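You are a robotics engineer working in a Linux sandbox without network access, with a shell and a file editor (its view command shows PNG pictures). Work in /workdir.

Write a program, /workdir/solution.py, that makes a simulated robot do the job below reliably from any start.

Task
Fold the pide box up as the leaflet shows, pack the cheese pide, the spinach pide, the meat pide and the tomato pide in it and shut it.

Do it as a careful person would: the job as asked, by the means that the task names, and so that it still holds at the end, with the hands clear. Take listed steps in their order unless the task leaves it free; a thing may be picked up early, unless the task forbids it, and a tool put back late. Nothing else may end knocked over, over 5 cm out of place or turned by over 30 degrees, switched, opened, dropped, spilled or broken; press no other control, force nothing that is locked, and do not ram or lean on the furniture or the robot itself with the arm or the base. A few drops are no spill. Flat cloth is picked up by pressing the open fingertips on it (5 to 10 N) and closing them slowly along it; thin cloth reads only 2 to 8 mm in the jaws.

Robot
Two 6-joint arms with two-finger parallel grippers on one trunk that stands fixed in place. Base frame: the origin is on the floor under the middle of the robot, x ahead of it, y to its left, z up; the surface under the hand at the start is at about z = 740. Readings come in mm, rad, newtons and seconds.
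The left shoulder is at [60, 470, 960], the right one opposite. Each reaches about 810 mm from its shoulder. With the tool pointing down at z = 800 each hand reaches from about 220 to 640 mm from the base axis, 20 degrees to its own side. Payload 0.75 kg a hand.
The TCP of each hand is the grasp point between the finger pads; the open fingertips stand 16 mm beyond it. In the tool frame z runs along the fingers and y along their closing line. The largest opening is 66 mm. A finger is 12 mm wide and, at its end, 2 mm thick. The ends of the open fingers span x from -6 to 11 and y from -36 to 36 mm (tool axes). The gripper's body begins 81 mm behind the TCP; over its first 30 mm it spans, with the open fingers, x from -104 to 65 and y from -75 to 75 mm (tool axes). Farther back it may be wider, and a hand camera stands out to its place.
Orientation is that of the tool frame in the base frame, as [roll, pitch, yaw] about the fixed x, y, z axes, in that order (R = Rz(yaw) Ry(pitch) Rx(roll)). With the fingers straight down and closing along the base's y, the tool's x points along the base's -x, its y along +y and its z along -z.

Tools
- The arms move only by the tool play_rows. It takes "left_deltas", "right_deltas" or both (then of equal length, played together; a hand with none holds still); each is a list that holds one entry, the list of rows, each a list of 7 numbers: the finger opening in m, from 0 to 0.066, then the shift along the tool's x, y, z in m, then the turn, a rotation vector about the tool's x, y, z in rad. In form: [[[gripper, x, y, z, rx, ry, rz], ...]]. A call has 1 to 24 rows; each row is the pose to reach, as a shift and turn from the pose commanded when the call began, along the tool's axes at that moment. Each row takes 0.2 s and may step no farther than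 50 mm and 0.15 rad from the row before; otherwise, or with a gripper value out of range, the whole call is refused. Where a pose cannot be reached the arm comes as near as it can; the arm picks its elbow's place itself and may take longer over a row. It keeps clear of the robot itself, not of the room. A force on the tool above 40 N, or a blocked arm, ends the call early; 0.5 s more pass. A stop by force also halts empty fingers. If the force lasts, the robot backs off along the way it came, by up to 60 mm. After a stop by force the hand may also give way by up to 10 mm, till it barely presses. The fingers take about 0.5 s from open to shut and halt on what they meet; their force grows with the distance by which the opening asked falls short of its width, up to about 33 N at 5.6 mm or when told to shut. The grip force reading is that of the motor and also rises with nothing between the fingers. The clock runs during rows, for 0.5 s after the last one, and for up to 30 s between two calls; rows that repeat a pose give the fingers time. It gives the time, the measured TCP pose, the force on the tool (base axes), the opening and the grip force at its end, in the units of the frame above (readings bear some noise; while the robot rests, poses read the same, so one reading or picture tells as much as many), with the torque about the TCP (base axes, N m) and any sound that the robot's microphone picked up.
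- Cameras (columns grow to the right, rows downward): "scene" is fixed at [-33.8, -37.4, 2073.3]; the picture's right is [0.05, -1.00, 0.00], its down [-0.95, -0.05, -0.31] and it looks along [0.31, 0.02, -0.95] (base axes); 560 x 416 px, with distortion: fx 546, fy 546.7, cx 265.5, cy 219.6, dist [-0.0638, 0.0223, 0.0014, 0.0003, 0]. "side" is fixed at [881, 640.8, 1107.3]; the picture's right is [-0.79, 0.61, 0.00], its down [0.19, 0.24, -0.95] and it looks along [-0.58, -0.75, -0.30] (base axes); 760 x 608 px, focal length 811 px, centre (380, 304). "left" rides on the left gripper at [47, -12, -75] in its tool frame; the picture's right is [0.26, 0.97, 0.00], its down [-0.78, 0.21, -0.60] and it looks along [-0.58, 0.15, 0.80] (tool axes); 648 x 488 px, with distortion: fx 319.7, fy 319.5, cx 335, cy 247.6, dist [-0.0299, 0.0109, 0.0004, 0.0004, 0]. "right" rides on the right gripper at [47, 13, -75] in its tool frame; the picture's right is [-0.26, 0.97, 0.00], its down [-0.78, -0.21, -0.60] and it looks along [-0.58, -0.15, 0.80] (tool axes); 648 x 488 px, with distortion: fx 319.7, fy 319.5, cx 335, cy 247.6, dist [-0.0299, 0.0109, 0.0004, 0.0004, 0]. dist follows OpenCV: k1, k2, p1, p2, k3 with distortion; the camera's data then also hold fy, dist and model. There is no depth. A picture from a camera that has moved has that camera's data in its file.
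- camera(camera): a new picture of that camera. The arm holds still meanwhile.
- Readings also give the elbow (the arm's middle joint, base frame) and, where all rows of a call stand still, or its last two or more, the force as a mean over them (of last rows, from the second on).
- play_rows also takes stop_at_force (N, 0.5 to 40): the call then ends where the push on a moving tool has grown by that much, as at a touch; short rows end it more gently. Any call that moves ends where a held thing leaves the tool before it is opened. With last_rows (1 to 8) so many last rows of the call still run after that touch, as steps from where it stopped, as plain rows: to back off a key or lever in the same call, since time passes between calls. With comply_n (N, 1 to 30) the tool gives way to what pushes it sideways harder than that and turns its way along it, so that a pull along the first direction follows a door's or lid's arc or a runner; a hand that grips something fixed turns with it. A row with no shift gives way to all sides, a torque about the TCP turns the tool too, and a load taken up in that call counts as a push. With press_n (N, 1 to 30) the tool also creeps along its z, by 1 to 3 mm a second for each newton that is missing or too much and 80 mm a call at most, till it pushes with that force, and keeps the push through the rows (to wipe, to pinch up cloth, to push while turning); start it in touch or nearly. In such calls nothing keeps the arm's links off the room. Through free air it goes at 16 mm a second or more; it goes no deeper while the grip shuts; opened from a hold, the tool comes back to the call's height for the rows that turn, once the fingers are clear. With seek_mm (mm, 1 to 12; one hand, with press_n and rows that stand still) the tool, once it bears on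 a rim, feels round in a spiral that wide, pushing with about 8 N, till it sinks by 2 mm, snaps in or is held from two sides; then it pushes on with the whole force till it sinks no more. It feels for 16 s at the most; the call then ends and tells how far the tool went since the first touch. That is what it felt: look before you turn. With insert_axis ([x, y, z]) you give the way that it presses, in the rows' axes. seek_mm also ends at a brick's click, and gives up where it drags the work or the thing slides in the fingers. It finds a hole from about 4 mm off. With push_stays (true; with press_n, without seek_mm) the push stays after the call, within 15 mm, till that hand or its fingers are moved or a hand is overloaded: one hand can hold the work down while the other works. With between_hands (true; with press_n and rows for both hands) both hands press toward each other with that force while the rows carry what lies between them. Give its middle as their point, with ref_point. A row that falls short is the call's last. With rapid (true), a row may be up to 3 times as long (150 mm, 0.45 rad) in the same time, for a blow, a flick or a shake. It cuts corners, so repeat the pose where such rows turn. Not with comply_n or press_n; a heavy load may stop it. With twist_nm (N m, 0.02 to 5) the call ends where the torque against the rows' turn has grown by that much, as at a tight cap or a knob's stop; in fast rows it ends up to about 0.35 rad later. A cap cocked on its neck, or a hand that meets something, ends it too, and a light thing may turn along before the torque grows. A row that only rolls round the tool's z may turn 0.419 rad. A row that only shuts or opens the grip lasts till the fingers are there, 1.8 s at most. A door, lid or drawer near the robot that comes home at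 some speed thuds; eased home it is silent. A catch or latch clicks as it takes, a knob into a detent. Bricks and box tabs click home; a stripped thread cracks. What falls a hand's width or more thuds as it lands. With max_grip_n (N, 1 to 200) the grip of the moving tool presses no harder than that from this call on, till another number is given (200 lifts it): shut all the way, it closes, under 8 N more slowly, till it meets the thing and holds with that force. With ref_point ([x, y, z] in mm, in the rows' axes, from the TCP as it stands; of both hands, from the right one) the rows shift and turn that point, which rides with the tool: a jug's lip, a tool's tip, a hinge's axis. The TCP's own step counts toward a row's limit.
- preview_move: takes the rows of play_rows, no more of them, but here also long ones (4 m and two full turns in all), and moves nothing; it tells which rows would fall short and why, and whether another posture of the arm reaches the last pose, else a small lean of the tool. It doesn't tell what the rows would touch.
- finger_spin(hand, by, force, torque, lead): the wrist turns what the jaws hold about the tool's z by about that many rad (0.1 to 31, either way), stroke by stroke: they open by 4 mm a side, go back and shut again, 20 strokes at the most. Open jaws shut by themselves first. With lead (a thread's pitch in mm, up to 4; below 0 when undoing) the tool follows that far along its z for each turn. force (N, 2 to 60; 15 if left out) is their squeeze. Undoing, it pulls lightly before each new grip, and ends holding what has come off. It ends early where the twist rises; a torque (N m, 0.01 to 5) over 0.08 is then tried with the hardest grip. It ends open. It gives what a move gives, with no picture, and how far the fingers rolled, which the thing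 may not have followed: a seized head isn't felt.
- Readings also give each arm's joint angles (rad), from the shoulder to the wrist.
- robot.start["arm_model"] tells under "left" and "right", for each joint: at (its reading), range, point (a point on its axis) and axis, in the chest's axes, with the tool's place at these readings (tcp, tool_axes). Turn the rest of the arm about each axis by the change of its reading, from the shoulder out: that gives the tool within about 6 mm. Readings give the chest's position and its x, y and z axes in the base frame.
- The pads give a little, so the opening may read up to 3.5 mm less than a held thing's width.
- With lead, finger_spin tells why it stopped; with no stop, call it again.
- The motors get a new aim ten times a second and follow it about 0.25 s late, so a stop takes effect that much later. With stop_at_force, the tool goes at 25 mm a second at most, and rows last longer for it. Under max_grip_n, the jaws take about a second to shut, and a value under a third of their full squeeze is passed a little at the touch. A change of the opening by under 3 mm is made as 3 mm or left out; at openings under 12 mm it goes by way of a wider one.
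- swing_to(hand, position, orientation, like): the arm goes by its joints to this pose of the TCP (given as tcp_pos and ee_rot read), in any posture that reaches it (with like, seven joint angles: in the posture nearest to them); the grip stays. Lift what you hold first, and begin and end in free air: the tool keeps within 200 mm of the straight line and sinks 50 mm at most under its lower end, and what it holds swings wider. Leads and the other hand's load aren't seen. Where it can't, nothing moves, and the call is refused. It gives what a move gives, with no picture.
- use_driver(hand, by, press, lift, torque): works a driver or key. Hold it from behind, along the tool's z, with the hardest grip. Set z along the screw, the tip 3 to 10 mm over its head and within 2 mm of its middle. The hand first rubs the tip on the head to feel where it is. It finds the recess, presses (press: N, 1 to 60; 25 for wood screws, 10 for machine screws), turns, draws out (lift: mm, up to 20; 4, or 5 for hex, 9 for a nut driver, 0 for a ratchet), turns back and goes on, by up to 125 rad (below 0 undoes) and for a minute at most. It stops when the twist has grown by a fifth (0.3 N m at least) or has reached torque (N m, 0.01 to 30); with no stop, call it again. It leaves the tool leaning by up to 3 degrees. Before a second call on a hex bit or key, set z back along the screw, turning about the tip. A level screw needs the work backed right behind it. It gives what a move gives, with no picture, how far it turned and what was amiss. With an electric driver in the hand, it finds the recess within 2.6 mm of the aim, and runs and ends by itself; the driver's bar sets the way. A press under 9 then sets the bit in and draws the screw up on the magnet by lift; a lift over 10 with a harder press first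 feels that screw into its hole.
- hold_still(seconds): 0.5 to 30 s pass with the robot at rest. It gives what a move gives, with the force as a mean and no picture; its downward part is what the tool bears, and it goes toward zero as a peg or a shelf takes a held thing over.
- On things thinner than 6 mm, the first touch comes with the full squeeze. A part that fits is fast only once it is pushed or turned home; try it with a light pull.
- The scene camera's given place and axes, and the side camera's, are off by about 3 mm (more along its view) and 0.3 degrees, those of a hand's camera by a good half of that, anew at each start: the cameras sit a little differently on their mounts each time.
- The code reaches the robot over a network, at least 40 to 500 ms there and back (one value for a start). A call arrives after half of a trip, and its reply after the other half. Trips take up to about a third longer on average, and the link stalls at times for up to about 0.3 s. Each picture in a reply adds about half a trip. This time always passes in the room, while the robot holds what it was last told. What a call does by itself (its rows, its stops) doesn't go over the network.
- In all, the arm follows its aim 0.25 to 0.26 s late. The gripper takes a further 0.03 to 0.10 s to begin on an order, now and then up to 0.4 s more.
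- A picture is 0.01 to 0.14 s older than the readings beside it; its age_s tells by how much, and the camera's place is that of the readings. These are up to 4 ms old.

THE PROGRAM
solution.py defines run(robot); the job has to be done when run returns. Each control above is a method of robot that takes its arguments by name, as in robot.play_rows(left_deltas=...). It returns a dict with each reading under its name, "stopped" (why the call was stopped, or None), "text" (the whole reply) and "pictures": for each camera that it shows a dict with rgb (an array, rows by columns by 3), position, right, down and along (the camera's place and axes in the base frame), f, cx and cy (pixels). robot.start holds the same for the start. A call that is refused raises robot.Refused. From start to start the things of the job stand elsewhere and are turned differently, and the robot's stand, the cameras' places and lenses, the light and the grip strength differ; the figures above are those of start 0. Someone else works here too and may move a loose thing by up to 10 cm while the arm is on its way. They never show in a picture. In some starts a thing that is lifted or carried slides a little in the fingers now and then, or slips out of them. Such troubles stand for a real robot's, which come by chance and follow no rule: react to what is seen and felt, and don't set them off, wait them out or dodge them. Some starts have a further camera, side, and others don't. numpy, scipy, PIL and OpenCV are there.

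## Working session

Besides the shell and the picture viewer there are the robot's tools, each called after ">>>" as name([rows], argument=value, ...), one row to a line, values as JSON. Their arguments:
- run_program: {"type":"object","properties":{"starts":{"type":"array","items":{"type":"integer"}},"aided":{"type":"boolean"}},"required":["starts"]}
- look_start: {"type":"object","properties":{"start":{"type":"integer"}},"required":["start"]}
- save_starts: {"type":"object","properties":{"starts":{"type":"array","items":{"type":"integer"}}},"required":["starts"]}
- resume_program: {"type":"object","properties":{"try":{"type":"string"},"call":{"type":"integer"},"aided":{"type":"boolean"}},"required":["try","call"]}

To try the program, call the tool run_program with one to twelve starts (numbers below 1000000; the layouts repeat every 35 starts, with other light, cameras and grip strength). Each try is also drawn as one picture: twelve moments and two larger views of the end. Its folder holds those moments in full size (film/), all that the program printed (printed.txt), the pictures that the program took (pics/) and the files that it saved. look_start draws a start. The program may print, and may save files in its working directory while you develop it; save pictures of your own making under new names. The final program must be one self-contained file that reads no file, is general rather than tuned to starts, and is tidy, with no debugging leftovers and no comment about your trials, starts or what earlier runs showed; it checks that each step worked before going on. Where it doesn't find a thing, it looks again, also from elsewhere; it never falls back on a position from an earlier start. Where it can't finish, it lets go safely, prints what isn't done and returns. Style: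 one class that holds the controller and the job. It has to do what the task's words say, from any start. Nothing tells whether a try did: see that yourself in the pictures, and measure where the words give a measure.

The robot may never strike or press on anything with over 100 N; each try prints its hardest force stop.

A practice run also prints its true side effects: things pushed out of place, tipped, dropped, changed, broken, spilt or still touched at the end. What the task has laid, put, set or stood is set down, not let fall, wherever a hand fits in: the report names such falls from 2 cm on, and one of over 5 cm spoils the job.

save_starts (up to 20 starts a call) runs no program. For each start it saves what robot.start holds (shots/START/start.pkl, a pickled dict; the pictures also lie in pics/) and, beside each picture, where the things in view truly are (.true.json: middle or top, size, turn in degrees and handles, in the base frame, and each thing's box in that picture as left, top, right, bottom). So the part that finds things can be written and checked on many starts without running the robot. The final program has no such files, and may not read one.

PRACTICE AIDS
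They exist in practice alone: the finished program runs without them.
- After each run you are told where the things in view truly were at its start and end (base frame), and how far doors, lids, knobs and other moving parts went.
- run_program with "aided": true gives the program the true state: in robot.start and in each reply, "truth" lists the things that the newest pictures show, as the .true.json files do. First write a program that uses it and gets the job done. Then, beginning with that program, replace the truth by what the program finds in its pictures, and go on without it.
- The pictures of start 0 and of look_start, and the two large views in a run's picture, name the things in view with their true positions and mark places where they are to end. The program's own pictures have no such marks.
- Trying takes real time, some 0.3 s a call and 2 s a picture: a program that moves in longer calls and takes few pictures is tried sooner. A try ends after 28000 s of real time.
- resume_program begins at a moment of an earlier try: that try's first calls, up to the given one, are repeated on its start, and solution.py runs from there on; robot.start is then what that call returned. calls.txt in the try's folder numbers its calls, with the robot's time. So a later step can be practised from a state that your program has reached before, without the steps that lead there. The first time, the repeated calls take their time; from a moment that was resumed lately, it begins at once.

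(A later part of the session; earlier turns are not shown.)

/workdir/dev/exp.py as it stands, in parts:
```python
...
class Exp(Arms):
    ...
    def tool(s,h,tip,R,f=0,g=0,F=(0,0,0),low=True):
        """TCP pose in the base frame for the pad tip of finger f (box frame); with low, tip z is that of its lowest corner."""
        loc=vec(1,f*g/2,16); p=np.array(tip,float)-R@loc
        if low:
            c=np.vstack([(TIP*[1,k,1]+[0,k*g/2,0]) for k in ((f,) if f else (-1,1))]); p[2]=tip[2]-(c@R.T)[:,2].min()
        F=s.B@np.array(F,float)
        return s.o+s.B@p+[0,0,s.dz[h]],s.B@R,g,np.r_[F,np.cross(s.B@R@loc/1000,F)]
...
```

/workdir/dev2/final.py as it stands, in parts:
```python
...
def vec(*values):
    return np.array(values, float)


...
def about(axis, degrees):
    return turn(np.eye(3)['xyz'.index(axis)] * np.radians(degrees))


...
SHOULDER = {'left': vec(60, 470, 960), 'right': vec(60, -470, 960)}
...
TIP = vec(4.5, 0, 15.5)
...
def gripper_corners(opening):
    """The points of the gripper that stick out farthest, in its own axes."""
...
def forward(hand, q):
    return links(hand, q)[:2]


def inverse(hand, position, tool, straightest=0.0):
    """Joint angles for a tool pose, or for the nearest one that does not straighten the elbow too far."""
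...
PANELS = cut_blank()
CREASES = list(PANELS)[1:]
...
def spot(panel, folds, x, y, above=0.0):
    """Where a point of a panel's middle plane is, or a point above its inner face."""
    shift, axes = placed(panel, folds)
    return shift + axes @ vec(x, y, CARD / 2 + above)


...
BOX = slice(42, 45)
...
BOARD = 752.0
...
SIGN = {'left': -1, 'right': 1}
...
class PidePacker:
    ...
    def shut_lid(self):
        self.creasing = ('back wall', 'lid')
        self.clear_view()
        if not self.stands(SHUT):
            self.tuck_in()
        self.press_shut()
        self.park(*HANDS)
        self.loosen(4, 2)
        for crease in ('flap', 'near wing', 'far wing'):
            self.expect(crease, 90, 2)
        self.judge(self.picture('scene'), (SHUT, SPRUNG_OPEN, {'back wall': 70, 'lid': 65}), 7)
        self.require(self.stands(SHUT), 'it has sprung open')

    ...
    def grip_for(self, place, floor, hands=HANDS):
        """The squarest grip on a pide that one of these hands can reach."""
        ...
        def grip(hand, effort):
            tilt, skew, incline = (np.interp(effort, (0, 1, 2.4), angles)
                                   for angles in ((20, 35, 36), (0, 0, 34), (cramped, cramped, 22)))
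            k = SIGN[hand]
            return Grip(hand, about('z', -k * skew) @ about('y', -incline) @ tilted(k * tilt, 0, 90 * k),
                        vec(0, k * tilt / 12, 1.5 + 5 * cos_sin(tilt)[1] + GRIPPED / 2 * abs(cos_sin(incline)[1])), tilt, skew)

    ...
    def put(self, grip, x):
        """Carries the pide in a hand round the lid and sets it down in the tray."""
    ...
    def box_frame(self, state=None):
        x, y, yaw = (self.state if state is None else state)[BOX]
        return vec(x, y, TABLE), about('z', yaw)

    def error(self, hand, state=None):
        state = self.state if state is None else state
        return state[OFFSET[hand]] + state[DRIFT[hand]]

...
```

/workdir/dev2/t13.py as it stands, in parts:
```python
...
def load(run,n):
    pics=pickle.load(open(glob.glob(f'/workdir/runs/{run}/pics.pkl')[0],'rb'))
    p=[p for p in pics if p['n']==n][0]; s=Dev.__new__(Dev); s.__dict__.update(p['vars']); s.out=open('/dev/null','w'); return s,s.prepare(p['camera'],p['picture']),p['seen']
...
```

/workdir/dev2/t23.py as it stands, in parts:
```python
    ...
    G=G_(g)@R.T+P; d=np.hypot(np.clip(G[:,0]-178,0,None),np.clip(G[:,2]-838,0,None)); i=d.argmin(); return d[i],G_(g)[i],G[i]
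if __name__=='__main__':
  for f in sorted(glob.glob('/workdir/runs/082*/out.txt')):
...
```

View /tmp/v.png

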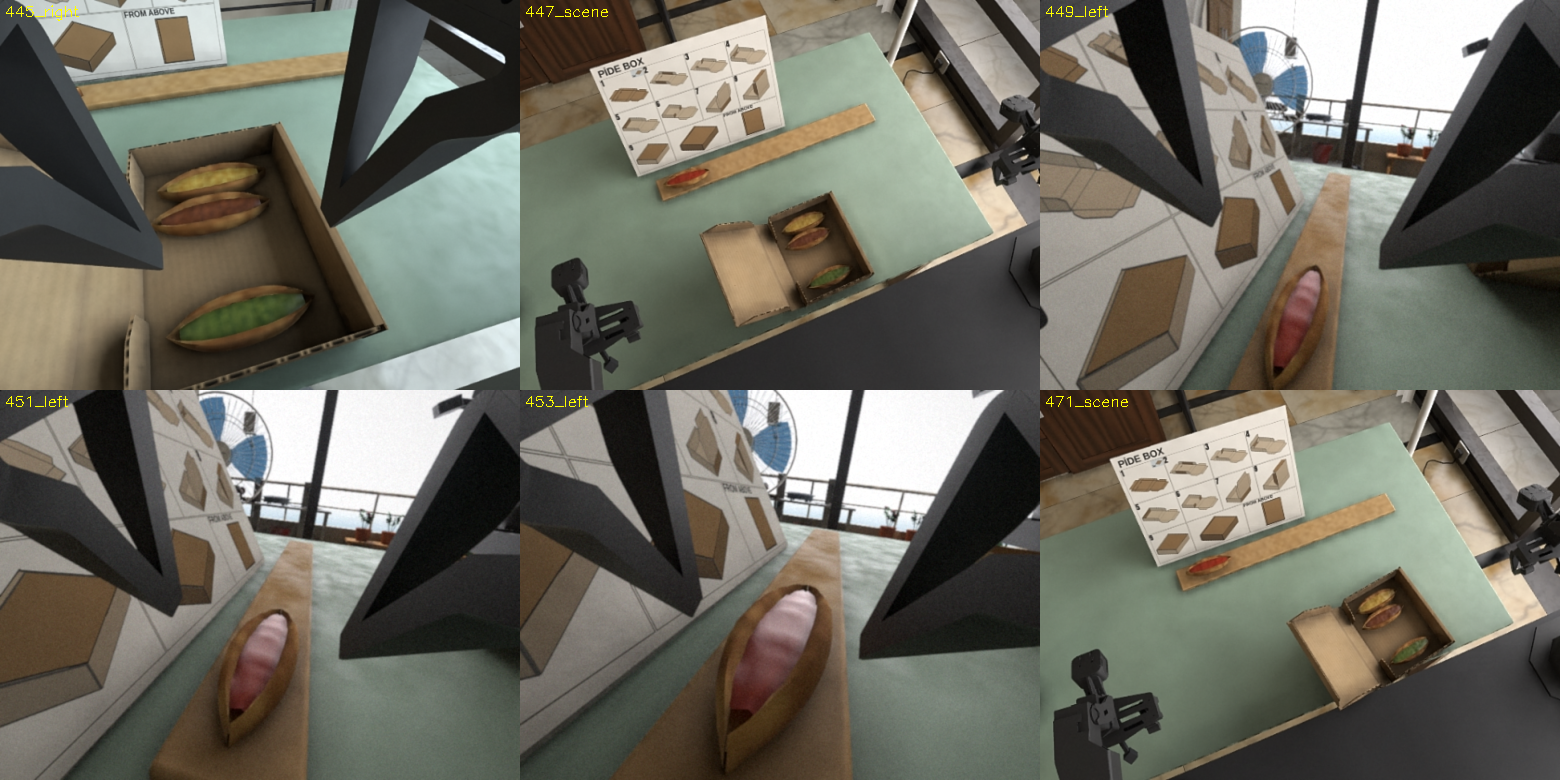

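```bash
cd /workdir/dev2 && cat geo.py
```

```text
import re
from collections import namedtuple
from contextlib import suppress

import cv2
import numpy as np
from scipy.ndimage import map_coordinates
from scipy.spatial.transform import Rotation

HANDS = ('left', 'right')
NEAR, FAR = -1, 1
TABLE = 740.0
CARD = 2.9
UP = np.array([0.0, 0.0, 1.0])
DOWN = np.diag([-1.0, 1.0, -1.0])
NO_LOAD = np.zeros(6)


def vec(*values):
    return np.array(values, float)


def unit(v):
    return v / np.linalg.norm(v, axis=-1, keepdims=True)


def turn(vector):
    return cv2.Rodrigues(np.asarray(vector, float))[0]


def rotvec(matrix):
    return Rotation.from_matrix(matrix).as_rotvec()


def about(axis, degrees):
    return turn(np.eye(3)['xyz'.index(axis)] * np.radians(degrees))


def cos_sin(degrees):
    return np.cos(np.radians(degrees)), np.sin(np.radians(degrees))


def steps(first, last, size):
    return np.linspace(first, last, int(np.ceil(abs(last - first) / size)) + 1)[1:]


def tilted(tilt, lean=0, roll=0):
    """Tool axes with the wrist tilted toward -Y and leaned toward +X, after a roll from closing along Y."""
    return about('x', tilt) @ about('y', lean) @ about('z', roll) @ DOWN


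def aligned(closing, back):
    """Tool axes that close along one direction, with the wrist as nearly as may be in another."""
    y = unit(np.array(closing, float))
    z = -unit(back - (back @ y) * y)
    return np.c_[np.cross(y, z), y, z]


# The arms

SHOULDER = {'left': vec(60, 470, 960), 'right': vec(60, -470, 960)}
JOINT_SIGN = {'left': vec(-1, 1, 1, -1, 1, -1), 'right': vec(1, 1, 1, 1, 1, 1)}
UPPER_ARM, FOREARM, WRIST = vec(59.55, 0, 300), 300.0, 199.7
STIFFNESS = vec(170, 280, 330, 60, 150, 15)
FRICTION = vec(0.15, 0.7, 1.2, 0.18, 0.35, 0.02)
STRAIGHTEST, JOINT_LIMITS = 0.62, vec(3.02, 1.21, 3.05, 3.02, 2.18, 3.02)
LOST_COMMAND = np.diag(vec(5, 5, 5, 15, 15, 15) / 1000) ** 2
TIP = vec(4.5, 0, 15.5)
FINGER_EDGE = np.array([(-14.12, 3.27, -25), (-0.65, -0.23, 14.83), (9.51, -0.08, 14.83), (15.45, 12.98, -15)])
STAND = np.array([(-300, -620, 766), (181, 620, 841)])


def gripper_balls(opening):
    """Balls that cover the gripper, in its own axes."""
    balls = [(vec(-80, 0, -118), 36), (vec(55, 0, -85), 16), (vec(30, 0, -92), 12)]
    for k in (-1, 1):
        balls += [(vec(3.5 - depth / 9, k * (opening / 2 + 1 + depth / 5), 13 - depth), 6 + depth * 0.37)
                  for depth in range(0, 70, 10)]
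        balls += [(vec(-8, k * y, -88), 28) for y in (10, max(30, opening / 2 + 20))]
    return balls


def gripper_corners(opening):
    """The points of the gripper that stick out farthest, in its own axes."""
    half = opening / 2
    fingers = [(x + (root - x) * t, half + 2 + 20 * t, 16 - 62 * t) for t in np.linspace(0, 1, 8) for x, root in ((-1, -27), (10, 21))]
    body = [(x, y, z) for xs, y, zs in (((-104, -55), 22, (-98, -135)), ((45, 65), 24, (-76, -95)),
                                        ((-30, 14), max(52, 42 + half), (-70, -105)), ((5,), half + 40, (-45,)))
            for x in xs for z in zs]
    return np.vstack([np.array(fingers + body) * (1, k, 1) for k in (-1, 1)])


def off_stand(position, tool, opening):
    """The nearest pose in which the gripper clears the robot's stand, mostly by leaning about its fingertips."""
    corners, tip = gripper_corners(opening) - TIP, position + tool @ TIP
    for _ in range(5):
        beyond = (tip + corners @ tool.T - STAND[1])[:, ::2]
        inside = np.minimum(beyond.max(1), 0)
        room = np.linalg.norm(np.maximum(beyond, 0), axis=1) + inside - 2
        worst = room.argmin()
        if room[worst] > -0.1:
            break
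        way = np.insert(unit(np.maximum(beyond[worst] - inside[worst] + 1e-6, 0)), 1, 0)
        lever = np.cross(tool @ corners[worst], way)
        shift = -room[worst] / (1 + lever @ lever / 1000)
        tip, tool = tip + shift * way, turn(lever * shift / 1000) @ tool
    return tip - tool @ TIP, tool


def links(hand, q):
    """Tool position and axes, and each joint's axis and place."""
    waist = turn([0, 0, q[0]])
    upper = waist @ turn([0, q[1], 0])
    fore = upper @ turn([0, q[2], 0])
    rolled = fore @ turn([0, 0, q[3]])
    tool = rolled @ turn([0, q[4], 0]) @ turn([0, 0, q[5]])
    shoulder = SHOULDER[hand]
    elbow = shoulder + upper @ UPPER_ARM
    wrist = elbow + fore[:, 2] * FOREARM
    axes = np.array([UP, waist[:, 1], waist[:, 1], fore[:, 2], rolled[:, 1], tool[:, 2]])
    return wrist + tool[:, 2] * WRIST, tool, axes, np.array([shoulder, shoulder, elbow, wrist, wrist, wrist])


def forward(hand, q):
    return links(hand, q)[:2]


def inverse(hand, position, tool, straightest=0.0):
    """Joint angles for a tool pose, or for the nearest one that does not straighten the elbow too far."""
    wrist = position - tool[:, 2] * WRIST - SHOULDER[hand]
    upper, crook = np.linalg.norm(UPPER_ARM), np.arctan2(UPPER_ARM[0], UPPER_ARM[2])
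    bend = np.arccos(np.clip((wrist @ wrist - upper ** 2 - FOREARM ** 2) / (2 * upper * FOREARM), -1, 1))
    bend, waist = max(bend, straightest - crook), np.arctan2(wrist[1], wrist[0])
    lift = (np.arctan2(np.hypot(*wrist[:2]), wrist[2]) - crook
            - np.arctan2(FOREARM * np.sin(bend), upper + FOREARM * np.cos(bend)))
    rest = (turn([0, 0, waist]) @ turn([0, lift + bend + crook, 0])).T @ tool
    return vec(waist, lift, bend + crook, np.arctan2(rest[1, 2], rest[0, 2]),
               np.arccos(np.clip(rest[2, 2], -1, 1)), (np.arctan2(rest[2, 1], -rest[2, 0]) + 2.9) % (2 * np.pi) - 2.9)


def jacobian(hand, q):
    position, _, axes, places = links(hand, q)
    return np.vstack([np.cross(axes, position - places).T / 1000, axes.T])


def nudged(hand, q, position, tool):
    """The joint angles near q that give a pose near q's."""
    now, axes = forward(hand, q)
    miss = np.r_[(position - now) / 200, rotvec(tool @ axes.T)]
    slope = jacobian(hand, q) * vec(5, 5, 5, 1, 1, 1)[:, None]
    return q + np.linalg.solve(slope.T @ slope + 0.01 * np.eye(6), slope.T @ miss)


def slack(hand, q):
    """How far each joint sags, and how far it trails its command through friction."""
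    _, tool, axes, (shoulder, _, elbow, wrist, *_) = links(hand, q)
    weights = ((0.2 * shoulder + 0.8 * elbow, 7.85), ((elbow + wrist) / 2, 8.83), (wrist + tool[:, 2] * 80, 8.83))
    torque = sum(np.cross(place - shoulder, -weight * UP) @ axes[1] for place, weight in weights) / 1000
    return vec(0, 2.17 * torque - 9, 0.5, 0, 1, 0) / 1000, vec(2.8, 6.9 + 1.71 * abs(torque), 7.8, 2.5, 4.7, 2.5) / 1000


# The blank. Its frame: origin under the middle of the base, X away from the robot, Y toward the lid.

def named(side, part):
    return ('near ' if side == NEAR else 'far ') + part


def cut_blank():
    """Each panel's parent, a point on its crease, the crease's axis, and its outline when flat."""
    def whole(*half):
        return list(half) + [(-x, y) for x, y in reversed(half)]

    panels = {
        'base': (None, (0, 0), (0, 0), whole((111.5, -86.5), (111.5, 86.7))),
        'front wall': ('base', (0, -86.5), (-1, 0), whole((113.6, -134.4), (113.6, -86.5))),
        'wall top': ('front wall', (0, -134.4), (-1, 0), whole((110, -141.2), (110, -134.4))),
        'inner wall': ('wall top', (0, -141.2), (-1, 0), whole((106, -187), (109.3, -141.2))),
        'back wall': ('base', (0, 86.7), (1, 0), whole((110.3, 86.7), (110.3, 134.7))),
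        'lid': ('back wall', (0, 134.7), (1, 0), whole((107, 134.7), (108.5, 297.7))),
        'flap': ('lid', (0, 297.7), (1, 0), whole((103.7, 297.7), (92.3, 337.5))),
    }
    for side in (NEAR, FAR):
        wall = named(side, 'side')
        for part, parent, point, axis, outline in (
                ('side', 'base', (111.5, 0), (0, -side), [(111.5, -83.1), (159.6, -83.1), (159.6, 83.1), (111.5, 83.1)]),
                ('front ear', wall, (0, -83.1), (-1, 0),
                 [(115, -142.6), (146.3, -142.6), (157.7, -121.7), (157.7, -83.1), (115, -83.1)]),
                ('back ear', wall, (0, 83.3), (1, 0),
                 [(113.3, 83.3), (157.3, 83.3), (157.3, 116.7), (147, 137.3), (113.3, 137.3)]),
                ('wing', 'lid', (107, 0), (0, -side),
                 [(107, 140.7), (115, 142.7), (123.3, 148.3), (132.3, 158.3), (139.7, 170), (146, 184.3),
                  (146.3, 276.3), (107, 290.7)])):
            panels[named(side, part)] = (parent, (side * point[0], point[1]), axis,
                                         [(side * x, y) for x, y in outline[::side]])
    return {name: (parent, vec(*point, CARD / 2), vec(*axis, 0), np.array(outline, float))
            for name, (parent, point, axis, outline) in panels.items()}


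PANELS = cut_blank()
CREASES = list(PANELS)[1:]


def placed(panel, folds):
    """Shift and turn that take a panel from the flat blank to where these fold angles put it."""
    parent, point, axis, _ = PANELS[panel]
    if parent is None:
        return np.zeros(3), np.eye(3)
    shift, axes = placed(parent, folds)
    fold = turn(np.radians(folds.get(panel, 0)) * axis)
    return shift + axes @ (point - fold @ point), axes @ fold


def spot(panel, folds, x, y, above=0.0):
    """Where a point of a panel's middle plane is, or a point above its inner face."""
    shift, axes = placed(panel, folds)
    return shift + axes @ vec(x, y, CARD / 2 + above)


def extent(panel):
    """For a panel whose crease runs along X: the crease's Y, the way the panel points, and its free edge's Y."""
    crease, outline = PANELS[panel][1][1], PANELS['inner wall' if panel == 'wall top' else panel][3]
    way = int(np.sign(crease))
    return crease, way, way * np.max(way * outline[:, 1])


def hemmed(wall, hem):
    """Fold angles of the front wall and of the two creases over which its inner wall rolls."""
    top = np.interp(hem, (0, 110, 145, 180), (0, 9, 20, 63))
    return {'front wall': wall, 'wall top': top, 'inner wall': hem - top}


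def bent(panel, angle):
    """Fold angles when a panel is lifted by its edge to this angle with the table."""
    if panel == 'flap':
        return {'back wall': max(0, angle - 18), panel: min(angle, 18)}
    wall = max(0, 0.85 * (angle - 15))
    return hemmed(wall, angle - wall) if panel == 'inner wall' else {panel: angle}


def sprung(peak):
    """The angle to which a crease springs back after it has been folded so far."""
    return 0.57 * (peak - 11)


def along_outline(outline, spacing, margin):
    """Points along the sides of a chain of corners, and the direction of the side at each."""
    points, directions = [], []
    for a, b in zip(outline, outline[1:]):
        length = np.linalg.norm(b - a)
        for distance in np.arange(margin, length - margin, spacing):
            points.append(a + (b - a) * distance / length)
            directions.append((b - a) / length)
    return np.array(points), np.array(directions)


def rim_samples():
    """Points round every panel: panel number, place on the flat blank and outward direction."""
    found = []
    for number, (name, (_, _, _, outline)) in enumerate(PANELS.items()):
        points, directions = along_outline(np.vstack([outline, outline[:1]]), 4, 2.5)
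        for (x, y), (dx, dy) in zip(points, directions):
            on_tab = name == 'inner wall' and dx > 0.9 and 40 < abs(x) < 83
            if not on_tab:
                found.append((number, x, y, CARD / 2, dy, -dx, 0))
    found = np.array(found)
    return found[:, 0].astype(int), found[:, 1:4], found[:, 4:]


RIM_PANEL, RIM_POINT, RIM_OUTWARD = rim_samples()


# The cameras. A view is a camera's axes (right, down, along) and its place.

TINTS = np.arange(-0.3, 0.42, 0.01)
CARD_OVER_TABLE = 0.29


def project(picture, view, points):
    local = (points - view[1]) @ view[0]
    x, y = (local[..., i] / np.maximum(local[..., 2], 1) for i in (0, 1))
    k1, k2, p1, p2, _ = picture.get('dist', np.zeros(5))
    r2 = np.minimum(x * x + y * y, 4)
    scale = 1 + k1 * r2 + k2 * r2 * r2
    x, y = x * scale + 2 * p1 * x * y + p2 * (r2 + 2 * x * x), y * scale + p1 * (r2 + 2 * y * y) + 2 * p2 * x * y
    return np.stack([picture['f'] * x + picture['cx'], picture.get('fy', picture['f']) * y + picture['cy']], -1)


def rays(picture, view, pixels):
    lens = np.array([[picture['f'], 0, picture['cx']], [0, picture.get('fy', picture['f']), picture['cy']], [0, 0, 1]])
    flat = cv2.undistortPoints(np.reshape(pixels, (-1, 1, 2)).astype(float), lens,
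                               vec(*picture.get('dist', np.zeros(5)))).reshape(-1, 2)
    return np.c_[flat, np.ones(len(flat))] @ view[0].T


def at_height(picture, view, pixels, z):
    direction = rays(picture, view, pixels)
    return view[1] + direction * ((z - view[1][2]) / np.minimum(direction[:, 2], -1e-3))[:, None]


def told_view(picture):
    left, _, right = np.linalg.svd(np.array([picture['right'], picture['down'], picture['along']], float).T)
    return left @ right, vec(*picture['position'])


def sample(image, pixels, outside=0.0):
    return map_coordinates(image, [pixels[..., 1], pixels[..., 0]], order=1, cval=outside)


def peak_of(response, offsets):
    """For each row of responses, the offset of its strongest peak, and that peak's height."""
    top, best = response.max(1), response.argmax(1)
    near = np.abs(np.arange(response.shape[1]) - best[:, None]) < 5
    weight = np.clip(response - 0.6 * top[:, None], 0, None) * near
    return weight @ offsets / (weight.sum(1) + 1e-9), top


# What is estimated: errors of the joint readings (lasting, and of the present posture), of the cameras' mounts,
# the blank's place and turn, and its fold angles.

OFFSET = {'left': slice(0, 6), 'right': slice(6, 12)}
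DRIFT = {'left': slice(12, 18), 'right': slice(18, 24)}
MOUNT = {'left': slice(24, 30), 'right': slice(30, 36), 'scene': slice(36, 42)}
BOX = slice(42, 45)
FOLD = {name: 45 + i for i, name in enumerate(CREASES)}
STATES = 45 + len(CREASES)
DRIFT_SIZE = vec(1, 2, 2, 2, 3, 2) / 1000


# The pides in the order of packing, each with the hues between which its filling's colour sets in and fades out.
# A hue is the direction, in degrees, of (log red/green, log green/blue). Under glare it does not tell meat from tomato.

FILLINGS = {'cheese': (60, 68, 82, 88), 'spinach': (74, 86, 125, 140), 'meat': (-40, -20, 42, 49), 'tomato': (-40, -20, 42, 49)}
SATURATION, LIKENESS = (0.22, 0.32), 0.31
CRUST_HUE = 55
TABLE_COLOUR = vec(-0.1, 0.06)
FILLING_SIZE, PIDE_SIZE = vec(104, 23, 11), vec(124, 42, 22)
BOARD = 752.0

# A hand, its axes and fingertips' place in a pide's frame, and how far it is tilted along the pide and turned out of square.
Grip = namedtuple('Grip', 'hand tool tip tilt skew')


# The job. Places of the blank are x, y and turn in degrees.

ATTEMPTS = 4
BARE_TABLE = (225, 465)
WITHIN_REACH = ((500, 0), (280, 500))
WORK_MIDDLE = vec(330, -30, 8)
WORK_PLACE = {FAR: vec(308, -90, 3), NEAR: vec(345, -80, 4.5)}
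REAR_WORK_PLACE = vec(332, -15, 0)
PARKED = {'left': (vec(270, 440, 1020), DOWN, 66), 'right': (vec(270, -400, 980), DOWN, 66)}
SIGN = {'left': -1, 'right': 1}
GRIPPED = 35
SURVEY = ((290, 0, 190, 15, 15, -20), (330, 30, 130, 30, 0, -60), (270, 0, 110, 5, 25, 15), (350, -10, 100, 35, -10, -30))
NIPS = ((0.6, 0), (0.1, 0), (0.6, -2.5), (1.2, 2.5))
SLOTS = {'cheese': (30, 76), 'spinach': (-10, -76), 'meat': (-5, 33), 'tomato': (-21, -21)}
SHUT, SPRUNG_OPEN = {'back wall': 89, 'lid': 90}, {'back wall': 50, 'lid': 43}


def apart(place, other):
    return np.abs((place - other) * (1, 1, 3)).max()
```

```bash
cd /workdir/dev2 && cat dry.py margins.py dev.py whole.py; grep -n "def sweep" -A32 eyes.py
```

```text
"""Runs solution.py against an ideal robot, to catch unreachable poses and typos."""
import sys,runpy,os,pickle
sys.path[:0]=['/workdir/dev2','/workdir/dev']; import dev,util; from geo import *
W=f'/tmp/dry{os.getpid()}'; os.makedirs(W,exist_ok=True); os.chdir(W); D=dev.Dev
S=int(sys.argv[1]) if len(sys.argv)>1 else 25
def send(s,rows,options):
    for h in rows[0]:
        s.command[h]=rows[-1][h][:2]; q=s.aim[h]; P,R=forward(h,q); j=q*JOINT_SIGN[h]
        s.reply.update({h+'_joint angles':[j[0],j[1],0,*j[2:]],h+'_tcp_pos':P,h+'_ee_rot':Rotation.from_matrix(R).as_euler('xyz'),h+'_finger_gap':max(s.asked[h],36 if s.nowname.startswith('pack') else 8)})
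    D.last=s; s.n+=1; s.reply['time_s']+=.9+.2*len(rows)
ERR=os.environ.get('ERR'); SLOPE=float(os.environ.get('SLOPE',40))
def find(s):
    c,y=util.boxpose(util.truth(S)); s.state[BOX]=[*c,y]
    if ERR: s.state[:12]=pickle.load(open('/workdir/dev2/errs.pkl','rb'))[int(ERR)]
    return True
D.send=send; D.find_blank=find; D.picture=lambda s,c:{'camera':c}; D.absorb=lambda s,*a,**k:True; D.sight_fingers=D.probe=D.peek=D.status=D.learn=D.was_moved=lambda *a,**k:None
def judge(s,p,g,span):
    for c,a in g[0].items(): s.expect(c,SLOPE if (c,a)==('back wall',45) else a)
D.judge=judge; ins=D.insist
def insist(s,name,*a): s.nowname=name; return ins(s,name,*a)
D.insist=insist
def look(s,c,reach=0,span=10):
    for n,i in FOLD.items():
        if s.doubt[i,i]==144 and s.state[i]<15: s.expect(n,17)
    return True
D.look=look
def sight(s,p,kind,middle,half,floor,known=(),glare=False):
    t=util.truth(S)[kind+' pide']; k=s.__dict__.setdefault('cnt',{})
    if floor==TABLE+CARD:
        if kind not in k: return None
        k[kind]+=1; o,B=s.box_frame(); return vec(*(o+B[:,0]*SLOTS[kind][min(k[kind],1)])[:2],s.state[BOX][2])
    if half==(28,28): k[kind]=-1
    return vec(*t['centre'][:2],t['yaw']%180-90)
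D.spot_pide=sight; D.match_filling=lambda s,p,k,place,*a:(1,place); D.floor_at=lambda *a:BOARD; D.pides=lambda *a:None; D.redness=lambda *a:1
D.dump=lambda s:print('time',s.reply['time_s'],'calls',s.n)
RANGE={}; chk=D.check
from t23 import clear
import traceback
MARGIN={}
def check(s,h,q,g):
    RANGE.setdefault((h,s.nowname),[]).append(s.aim[h].copy())
    if not ERR: return chk(s,h,q,g)
    site=(s.nowname[:22],h,'>'.join(f'{f.name}:{f.lineno}' for f in traceback.extract_stack() if f.filename.endswith('job.py') and f.name not in ('work','insist','<dictcomp>'))[-60:])
    for k,v in dict(stand=clear(*forward(h,q),g)[0],elbow=(q[2]-.62)*100,q2=(1.21-q[1])*100,q4=(3.02-abs(q[3]))*100,q5=(2.18-q[4])*100,q5lo=(q[4]-.12)*100,q6=(3.02-abs(q[5]))*100).items():
        MARGIN[site+(k,)]=min(v,MARGIN.get(site+(k,),1e9))
D.check=check
class Rb:
    class Refused(Exception): pass
    def hold_still(s,seconds): D.last.reply['text']='click'; D.last.reply['time_s']+=seconds; return D.last.reply
    start=pickle.load(open(f'/workdir/shots/{S}/start.pkl','rb'))
try: runpy.run_path('/workdir/solution.py')['run'](Rb())
finally:
    if ERR: pickle.dump(MARGIN,open(f'/tmp/margin_{ERR}.pkl','wb'))
    os.system('grep -E "CHECK|SETB" out.txt')

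if len(sys.argv)>2:
    for (h,n),Q in RANGE.items():
        Q=np.array(Q); print(h,n[:24].ljust(24),*(f'q{i+1} {Q[:,i].min():.2f}..{Q[:,i].max():.2f}' for i in range(1,6)))
import pickle,subprocess,os,sys,glob,numpy as np
from concurrent.futures import ThreadPoolExecutor as T
E=list(pickle.load(open('errs.pkl','rb')))
if len(sys.argv)>1: E=[int(a) for a in sys.argv[1:]]
shots=[int(os.path.basename(d)) for d in glob.glob('/workdir/shots/*')]
def go(e):
    S=e if e in shots else e%35
    r=subprocess.run(['python','dry.py',str(S)],env=dict(os.environ,ERR=str(e),OMP_NUM_THREADS='1',OPENBLAS_NUM_THREADS='1',SLOPE=str(37+e%7)),capture_output=True,text=True)
    if 'packed and shut' not in r.stdout or 'SETB' in r.stdout: print(e,r.stdout[-600:],r.stderr[-600:])
    return pickle.load(open(f'/tmp/margin_{e}.pkl','rb'))
M=list(T(os.cpu_count()).map(go,E)); keys=list(dict.fromkeys(k for m in M for k in m))
for k in keys:
    v=np.array([m.get(k,99) for m in M]); lim=10 if k[3]=='stand' else 4
    if v.min()<lim: print(k[0],k[1],k[2],k[3],'min %.0f (e%d) second %.0f med %.0f'%(v.min(),E[v.argmin()],np.sort(v)[min(1,len(v)-1)],np.median(v)),'n<=1:',(v<=1).sum())
"""Development harness: logging, marks, dry runs."""
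import glob, pickle, copy, time, os, traceback
from geo import *
from arms import Arms
from eyes import Eyes
from job import Job
np.set_printoptions(precision=1,suppress=True,linewidth=220)
TRUE={n:'pide box '+n.replace('near','left').replace('far','right').replace('wing','lid wing').replace('flap','lid flap') for n in CREASES}
SHORT={n:''.join(w[0] for w in n.split()) for n in CREASES}|{'front wall':'FW','wall top':'WT','inner wall':'IW','back wall':'BW','lid':'LID','flap':'FLAP'}
def true_box(seen):
    folds={n:seen[t]['now'] for n,t in TRUE.items() if t in seen}
    P=[(spot(n,folds,*(PANELS[n][3].min(0)+PANELS[n][3].max(0))/2)[:2],seen[t]['centre'][:2]) for n,t in TRUE.items() if t in seen and (PANELS[n][0]=='base' or PANELS[n][0] in folds) and 'wing' not in n and 'inner' not in n]
    if 'pide box' in seen: P.append(((0,0),seen['pide box']['centre'][:2]))
    if len(P)<4: return (vec(*seen['pide box']['centre'][:2],seen['pide box']['yaw']) if 'pide box' in seen else None),folds
    A,B=(np.array(x,float) for x in zip(*P)); H=(A-A.mean(0)).T@(B-B.mean(0)); y=np.degrees(np.arctan2(H[0,1]-H[1,0],H[0,0]+H[1,1]))
    return vec(*(B.mean(0)-about('z',y)[:2,:2]@A.mean(0)),y),folds
class Dev(Job,Arms,Eyes):
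    KEEP=('robot','out','marks','pics','debug','moves','way_back')
    def __init__(s,robot,resume=None):
        s.out=open('out.txt','w',buffering=1); s.marks={}; s.pics=[]; s.moves=[]; s.n=0; s.seen={}; s.flags={}; s.robot=robot
        if resume:
            found=[m for f in glob.glob(f'/workdir/runs/{resume[0]}*/marks.pkl') for k,m in pickle.load(open(f,'rb')).items() if k.startswith(resume[1])]
            s.__dict__.update(min(found,key=lambda m:sum(np.abs(vec(*m['reply'][h+'_tcp_pos'])-robot.start[h+'_tcp_pos']).sum() for h in HANDS)+abs(m['reply']['time_s']-robot.start['time_s'])/100))
            s.way_back=None; s.__dict__.setdefault('holding',None); s.__dict__.setdefault('creasing',())
        else: Job.__init__(s,robot)
    def note(s,*a): print(f'[{s.n} {s.reply["time_s"]:.0f}s]',*a,file=s.out)
    def log_call(s):
        s.n+=1; r=s.reply
        extra=[l for l in r['text'].split('\n') if not l.split(':')[0] in r and 'allow a turn' not in l and 'stops so far' not in l]
        extra+=[f'{k}: {v}' for k,v in r.items() if 'sound' in k or 'heard' in k or 'click' in str(v)[:80]]
        if extra or r['stopped']: s.note('   !!',r['stopped'],extra)
    def log_picture(s,camera,reply):
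        s.n+=1; s.seen={t['name']:t for t in (reply.get('truth') or [])}
        s.pics.append(dict(camera=camera,n=s.n,picture={k:v for k,v in reply['pictures'][camera].items() if k!='rgb'},seen=s.seen,vars=s.snapshot()))
    def log_move(s,h,moved,free):
        s.moves.append(dict(n=s.n,hand=h,aim=s.aim[h].copy(),q=s.joints(h),trend=s.trend[h].copy(),trim=s.trim[h].copy(),moved=moved,free=free,load=s.load[h].copy(),cmd=inverse(h,*s.command[h]),wrench=np.r_[s.reply[h+'_wrist_force'],s.reply[h+'_torque']]))
    SKIP=()
    def brief(s,f): return ' '.join(f'{SHORT[n]}{a:.0f}' for n,a in f.items() if abs(a)>1.5 and SHORT[n] not in s.SKIP)
    def truth(s):
        box,folds=true_box(s.seen); return box,s.brief(folds)
    def log_fit(s,p,state,doubt,found,missed,good):
        box,folds=s.truth(); c=p['camera']; d=''
        if c in HANDS:
            def rel(st): P,R=forward(c,p['joints']+s.error(c,st)); o,B=s.box_frame(st); return B.T@(P+R@TIP-o)
            d=f'tip {rel(state)} moved {rel(state)-rel(s.state)}'
        s.note('  see',c,'ok' if good else 'BAD',f'{found.sum()}/{missed.sum()}',d,'box',state[BOX],'' if box is None else f'err {state[BOX]-box}',s.brief(s.folds(state)),'| true',folds)
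        px,f,m,_=s.debug; im=p['rgb'].copy()
        for u,ff,mm in zip(px,f,m): cv2.circle(im,tuple(np.rint(u).astype(int)),2,(0,0,255) if ff else (255,0,0) if mm else (255,255,0),-1)
        cv2.imwrite(f'fit_{s.n:03d}_{c}.jpg',im[:,:,::-1])
    def peek(s,camera='scene'):
        s.log_picture(camera,s.robot.camera(camera=camera)); b=s.seen.get('pide box'); s.note('  peek',camera,*s.truth(),b and b['tilt'] or '')
    def probe(s,camera):
        keep=copy.deepcopy((s.state,s.doubt,s.seen_from)); s.loosen(3,1); s.look(camera); s.state,s.doubt,s.seen_from=keep
    def log_pide(s,p,kind,likeness,place,floor):
        t=s.seen.get(kind+' pide'); e=''
        if t: e=place-vec(*t['centre'][:2],t['yaw']-90); e[2]=(e[2]+90)%180-90
        s.note('  pide',kind,p['camera'],f'{likeness:.2f} floor {floor:.0f}',place,'in box',s.in_tray(place),'err',e,t and (t['foot_top_z'],t['tilt']))
    def pides(s,camera='scene'):
        s.log_picture(camera,s.robot.camera(camera=camera)); b,_=true_box(s.seen)
        for k in FILLINGS:
            t=s.seen.get(k+' pide')
            if t and b is not None and abs(t['centre'][0]-b[0])<130: s.note('   true',k,(vec(*t['centre'])-(*b[:2],TABLE))@about('z',b[2]),'yaw',round((t['yaw']-b[2])%180-90),'tilt',t['tilt'],'box',b)
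    def status(s,h,f=0,tag=''):
        (p,R),(g,G),B=s.pose(h),s.goal(h),s.box_frame()[1]
        s.note(tag,h,'tip',s.fingertip(h,f),'err',(p-g)@B,'rot',np.degrees(rotvec(R@G.T))@B,'F',s.force(h),'gap',s.opening(h))
    def check(s,h,q,g):
        a=s.aim[h]; bad=[]
        if min(q[2],a[2])<.72: bad.append(f'reach {q[2]:.2f}')
        if abs(a[3])>2.8 or abs(a[5])>2.9 or not .25<a[4]<2.1 or a[1]>1.2: bad.append(f'joints {np.round(a,2).tolist()}')
        P,R=s.goal(h)
        G=np.array([[x*(1-t)+X*t,y*(g/2+2+20*t),16-62*t] for t in np.linspace(0,1,8) for x,X in ((-1,-27),(10,21)) for y in (-1,1)]+[[x,y,z] for x in (-104,-55) for y in (-22,22) for z in (-98,-135)]+[[x,y,z] for x in (45,65) for y in (-24,24) for z in (-76,-95)]+[[x,y,z] for x in (-30,14) for y in (-max(52,42+g/2),max(52,42+g/2)) for z in (-70,-105)]+[[5,y*(g/2+40),-45] for y in (-1,1)])@R.T+P
        d=np.hypot(np.clip(G[:,0]-178,0,None),np.clip(G[:,2]-838,0,None)).min()
        if d<10: bad.append(f'stand {d:.0f}')
        if G[32:,2].min()<752: bad.append(f'table {G[32:,2].min()-740:.0f}')
        def balls(k):
            P,R=s.goal(k); return [(P+R@c,r) for c,r in gripper_balls(s.asked[k])]+[(P-R[:,2]*z,r) for z,r in ((115,38),(150,45),(200,52))]
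        d=min(np.linalg.norm(c-C)-r-R for c,r in balls('left') for C,R in balls('right'))
        if d<15: bad.append(f'hands {d:.0f}')
        for b in bad:
            k=(s.n,h,b.split()[0])
            if k not in s.flags: s.flags[k]=b; s.note('   CHECK',h,b,'line',[f.lineno for f in traceback.extract_stack() if f.filename.endswith('job.py')])
    def snapshot(s): return copy.deepcopy({k:v for k,v in s.__dict__.items() if k not in s.KEEP and k!='reply'}|{'reply':{k:v for k,v in s.reply.items() if k!='pictures'}})
    def mark(s,name='end'): s.marks[name]=s.snapshot(); s.note('MARK',name,s.n)
    def dump(s):
        s.mark(); pickle.dump(s.moves,open('moves.pkl','wb')); pickle.dump(s.pics,open('pics.pkl','wb')); pickle.dump(s.marks,open('marks.pkl','wb'))
    def go(s,first,last=None):
        plan=s.plan(); names=[p[0] for p in plan]; i=[first in n for n in names].index(True); k=[last in n for n in names].index(True)+1 if last else None
        s.plan=lambda:plan[i:k]; s.KEEP+=('plan',); s.work()
import sys; sys.path.insert(0,'/workdir/dev2')
from dev import *
def run(robot):
    a=Dev(robot)
    try: a.work()
    finally: a.dump()
200:    def sweep(self, picture, reach, spin):
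201-        """The state with the blank shifted and turned to where its outline fits a picture best."""
202-        view, cardness = self.view(picture), self.cardness(picture).astype(np.float32)
203-        _, _, pixels, normal, depth = self.skyline(picture, self.state)
204-        if len(pixels) < 10:
205-            return self.state
206-        cell = 3 if reach > 40 else 2
207-        origin, half = self.box_frame()[0], int((420 + reach) / cell)
208-        rim = at_height(picture, view, pixels, TABLE + 1)
209-        outward = unit(at_height(picture, view, pixels + normal, TABLE + 1) - rim)
210-        span = np.arange(-half, half + 1) * cell
211-        ground = np.stack(np.meshgrid(span, span, 1), -1)[:, :, 0] + origin
212-        ground = sample(cardness, project(picture, view, ground))
213-        card, table = (cv2.GaussianBlur(np.clip(k * ground, 0, 1), (0, 0), 1) for k in (1, -1))
214-        shifts = np.stack(np.meshgrid(*[np.arange(-int(reach / cell), int(reach / cell) + 1)] * 2), -1).reshape(-1, 2)
215-        best = (-np.inf, None)
216-        for angle in np.r_[0, steps(0, spin, 1.5), steps(0, -spin, 1.5)]:
217-            cells = [np.clip(np.rint((rim - origin + k * outward) @ about('z', angle).T / cell)[::2, :2].astype(int)
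218-                             + half + shifts[:, None], 0, 2 * half) @ [1, 2 * half + 1] for k in (-3 * cell, 3 * cell)]
219-            score = (card.take(cells[0]) * table.take(cells[1]) - 0.5 * table.take(cells[0])).sum(1)
220-            score -= 0.002 * (np.linalg.norm(shifts, axis=1) * cell + 3 * abs(angle))
221-            best = max(best, (score.max(), (*shifts[score.argmax()] * cell, angle)), key=lambda found: found[0])
222-        state = self.state.copy()
223-        state[BOX] += best[1]
224-        return state
225-
226-    def fit(self, picture, state, span):
227-        """Fits the blank's outline to a picture. Gives state, covariance, and how many edge points were found and missed."""
228-        camera, cardness = picture['camera'], self.cardness(picture)
229-        for span in [s for s in (32, 22, 15, 10, 7) if s <= span] + [5, 3]:
230-            panel, point, pixels, normal, depth = self.skyline(picture, state)
231-            offsets = np.arange(-span - 3, span + 3.1, 0.5)
232-            cuts = pixels[:, None] + offsets[:, None] * normal[:, None]
```

```bash
cd /workdir/dev2 && cat > t30.py <<'E'
import sys,pickle,os
sys.path[:0]=['/workdir/dev2','/workdir/dev']; import dev,util; from geo import *
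from scipy.spatial import cKDTree
from scipy.spatial import ConvexHull
os.makedirs('/tmp/t30',exist_ok=True); os.chdir('/tmp/t30')
class Rb:
    class Refused(Exception): pass
    start=pickle.load(open('/workdir/shots/25/start.pkl','rb'))
D=dev.Dev
def cloud(slope):
    f={n:90 for n in CREASES}|{'back wall':slope,'lid':0,'flap':57,'near wing':92,'far wing':92}; P=[];N=[]
    for n,(_,_,_,o) in PANELS.items():
        if n=='base': continue
        g=np.array([(x,y) for x in np.linspace(o[:,0].min(),o[:,0].max(),int(np.ptp(o[:,0])/4)+2) for y in np.linspace(o[:,1].min(),o[:,1].max(),int(np.ptp(o[:,1])/4)+2)])
        g=[p for p in g if cv2.pointPolygonTest(o.astype(np.float32),tuple(map(float,p)),True)>-.5]
        P+=[spot(n,f,*p) for p in g]; N+=[n]*len(g)
    return cKDTree(P),N
def hand_points(g):
    C=gripper_corners(g); P=list(C); half=g/2
    for xs,y,zs in (((-104,-55),22,(-98,-135)),((45,65),24,(-76,-95)),((-30,14),max(52,42+half),(-70,-105))):
        P+=[(x,yy,z) for x in np.linspace(*xs,5) for yy in np.linspace(-y,y,12) for z in np.linspace(*zs,4)]
    P+=[(35*np.cos(a),35*np.sin(a),-z) for a in np.arange(0,6.3,.4) for z in range(105,210,15)]
    # the pide
    return np.array(P)
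HP=hand_points(35); TREES={s:cloud(s) for s in (36,41,47)}
def analyse(place,box=(333,-10,1),slot=-21,verbose=False,err=None):
    s=D(Rb()); s.state[BOX]=box
    if err is not None: s.state[:12]=err
    place=vec(*place); grip=s.grip_for(place,BOARD); hand=grip.hand
    if grip.skew>9:
        x,y=SHOULDER[hand][:2]-place[:2]; turned=0.85*np.degrees(np.arctan(-x/y))-place[2]+SIGN[hand]*grip.skew
        place=place+(-8,-22*SIGN[hand],turned); grip=s.grip_for(place,BOARD); hand=grip.hand
    axes=about('z',place[2]); P=vec(*place[:2],BOARD+66)+axes@(grip.tip-grip.tool@TIP); q=inverse(hand,P,axes@grip.tool)-s.error(hand)
    s.aim[hand]=q; s.asked[hand]=0; s.joints=lambda h:s.aim[h]; s.opening=lambda h:35
    out=[]; o,B=s.box_frame()
    def carry(h,path):
        worst=(1e9,); el=1e9
        for q,_,_ in path:
            P,R=forward(h,q+s.error(h)); G=(HP@R.T+P-o)@B; el=min(el,q[2])
            for sl,(T,N) in TREES.items():
                d,i=T.query(G,distance_upper_bound=80); k=d.argmin()
                if d[k]<80: worst=min(worst,(d[k],sl,N[i[k]],HP[k].round().tolist(),((P+R@TIP-o)@B).round().tolist()))
        s.aim[h]=path[-1][0]; out.append((worst,el))
    s.carry=carry; s.was_moved=lambda:False; s.set_down=lambda *a:None
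    s.put(grip,slot)
    if verbose:
        print(hand,'tilt %.0f skew %.0f'%(grip.tilt,grip.skew),place)
        for w,e in out: print('   ',w,'elbow %.2f'%e)
    return grip,out
if __name__=='__main__':
    analyse((629,228,-2),verbose=True)
    analyse((626,228,2),verbose=True,slot=30)
    analyse((588,212,7),verbose=True,slot=30)
    analyse((537,264,3),verbose=True,slot=30)
    analyse((630,74,3),verbose=True,slot=-5)
    analyse((600,58,2),verbose=True,slot=-10)
E
python t30.py
```

```text
left tilt 35 skew 1 [629. 228.  -2.]
    (np.float64(8.714206392557516), 36, 'lid', [5.0, -58.0, -45.0], [175.0, 227.0, 80.0]) elbow 0.86
    (np.float64(0.6323183762111033), 47, 'far wing', [3.0, -60.0, -70.0], [167.0, 135.0, 80.0]) elbow 1.20
    (np.float64(8.989315797062929), 47, 'far wing', [65.0, -24.0, -76.0], [137.0, 37.0, 81.0]) elbow 1.27
left tilt 33 skew 0 [626. 228.   2.]
    (np.float64(10.434109483580354), 36, 'lid', [5.0, -58.0, -45.0], [175.0, 227.0, 79.0]) elbow 0.90
    (np.float64(1.6446555482001377), 47, 'far wing', [14.0, -60.0, -70.0], [166.0, 112.0, 79.0]) elbow 1.14
    (np.float64(15.26098275045928), 47, 'far wing', [65.0, -24.0, -76.0], [138.0, 35.0, 80.0]) elbow 1.20
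left tilt 20 skew 0 [588. 212.   7.]
    (np.float64(9.54011876006607), 41, 'lid', [5.0, -58.0, -45.0], [175.0, 214.0, 78.0]) elbow 1.12
    (np.float64(3.9166913630844933), 47, 'far wing', [14.0, -60.0, -70.0], [169.0, 141.0, 78.0]) elbow 0.91
    (np.float64(23.402594137710544), 36, 'far side', [10.0, 20.0, 16.0], [95.0, 23.0, 75.0]) elbow 1.01
left tilt 20 skew 0 [537. 264.   3.]
    (np.float64(29.515978726400046), 36, 'flap', [-30.0, -60.0, -70.0], [175.0, 267.0, 79.0]) elbow 1.45
    (np.float64(3.5996493278569965), 47, 'far wing', [14.0, -60.0, -70.0], [167.0, 143.0, 79.0]) elbow 0.90
    (np.float64(23.652664237000977), 36, 'far side', [10.0, 20.0, 16.0], [95.0, 23.0, 76.0]) elbow 1.00
left tilt 33 skew 0 [622.    96.    32.36]
    (np.float64(16.193619309766785), 47, 'far wing', [14.0, -60.0, -70.0], [175.0, 96.0, 79.0]) elbow 0.88
    (np.float64(26.36012717515324), 47, 'far wing', [14.0, -60.0, -70.0], [170.0, 78.0, 79.0]) elbow 1.14
    (np.float64(13.071133543249752), 47, 'far wing', [65.0, -24.0, -76.0], [136.0, 36.0, 80.0]) elbow 1.22
left tilt 35 skew 8 [600.  58.   2.]
    (np.float64(23.588033885414426), 47, 'far wing', [65.0, -24.0, -95.0], [175.0, 57.0, 81.0]) elbow 0.84
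    (np.float64(10.098946773892214), 47, 'far wing', [65.0, -24.0, -95.0], [160.0, 42.0, 81.0]) elbow 1.34
    (np.float64(9.563295836882745), 47, 'far wing', [65.0, -15.0, -76.0], [139.0, 37.0, 82.0]) elbow 1.39
```

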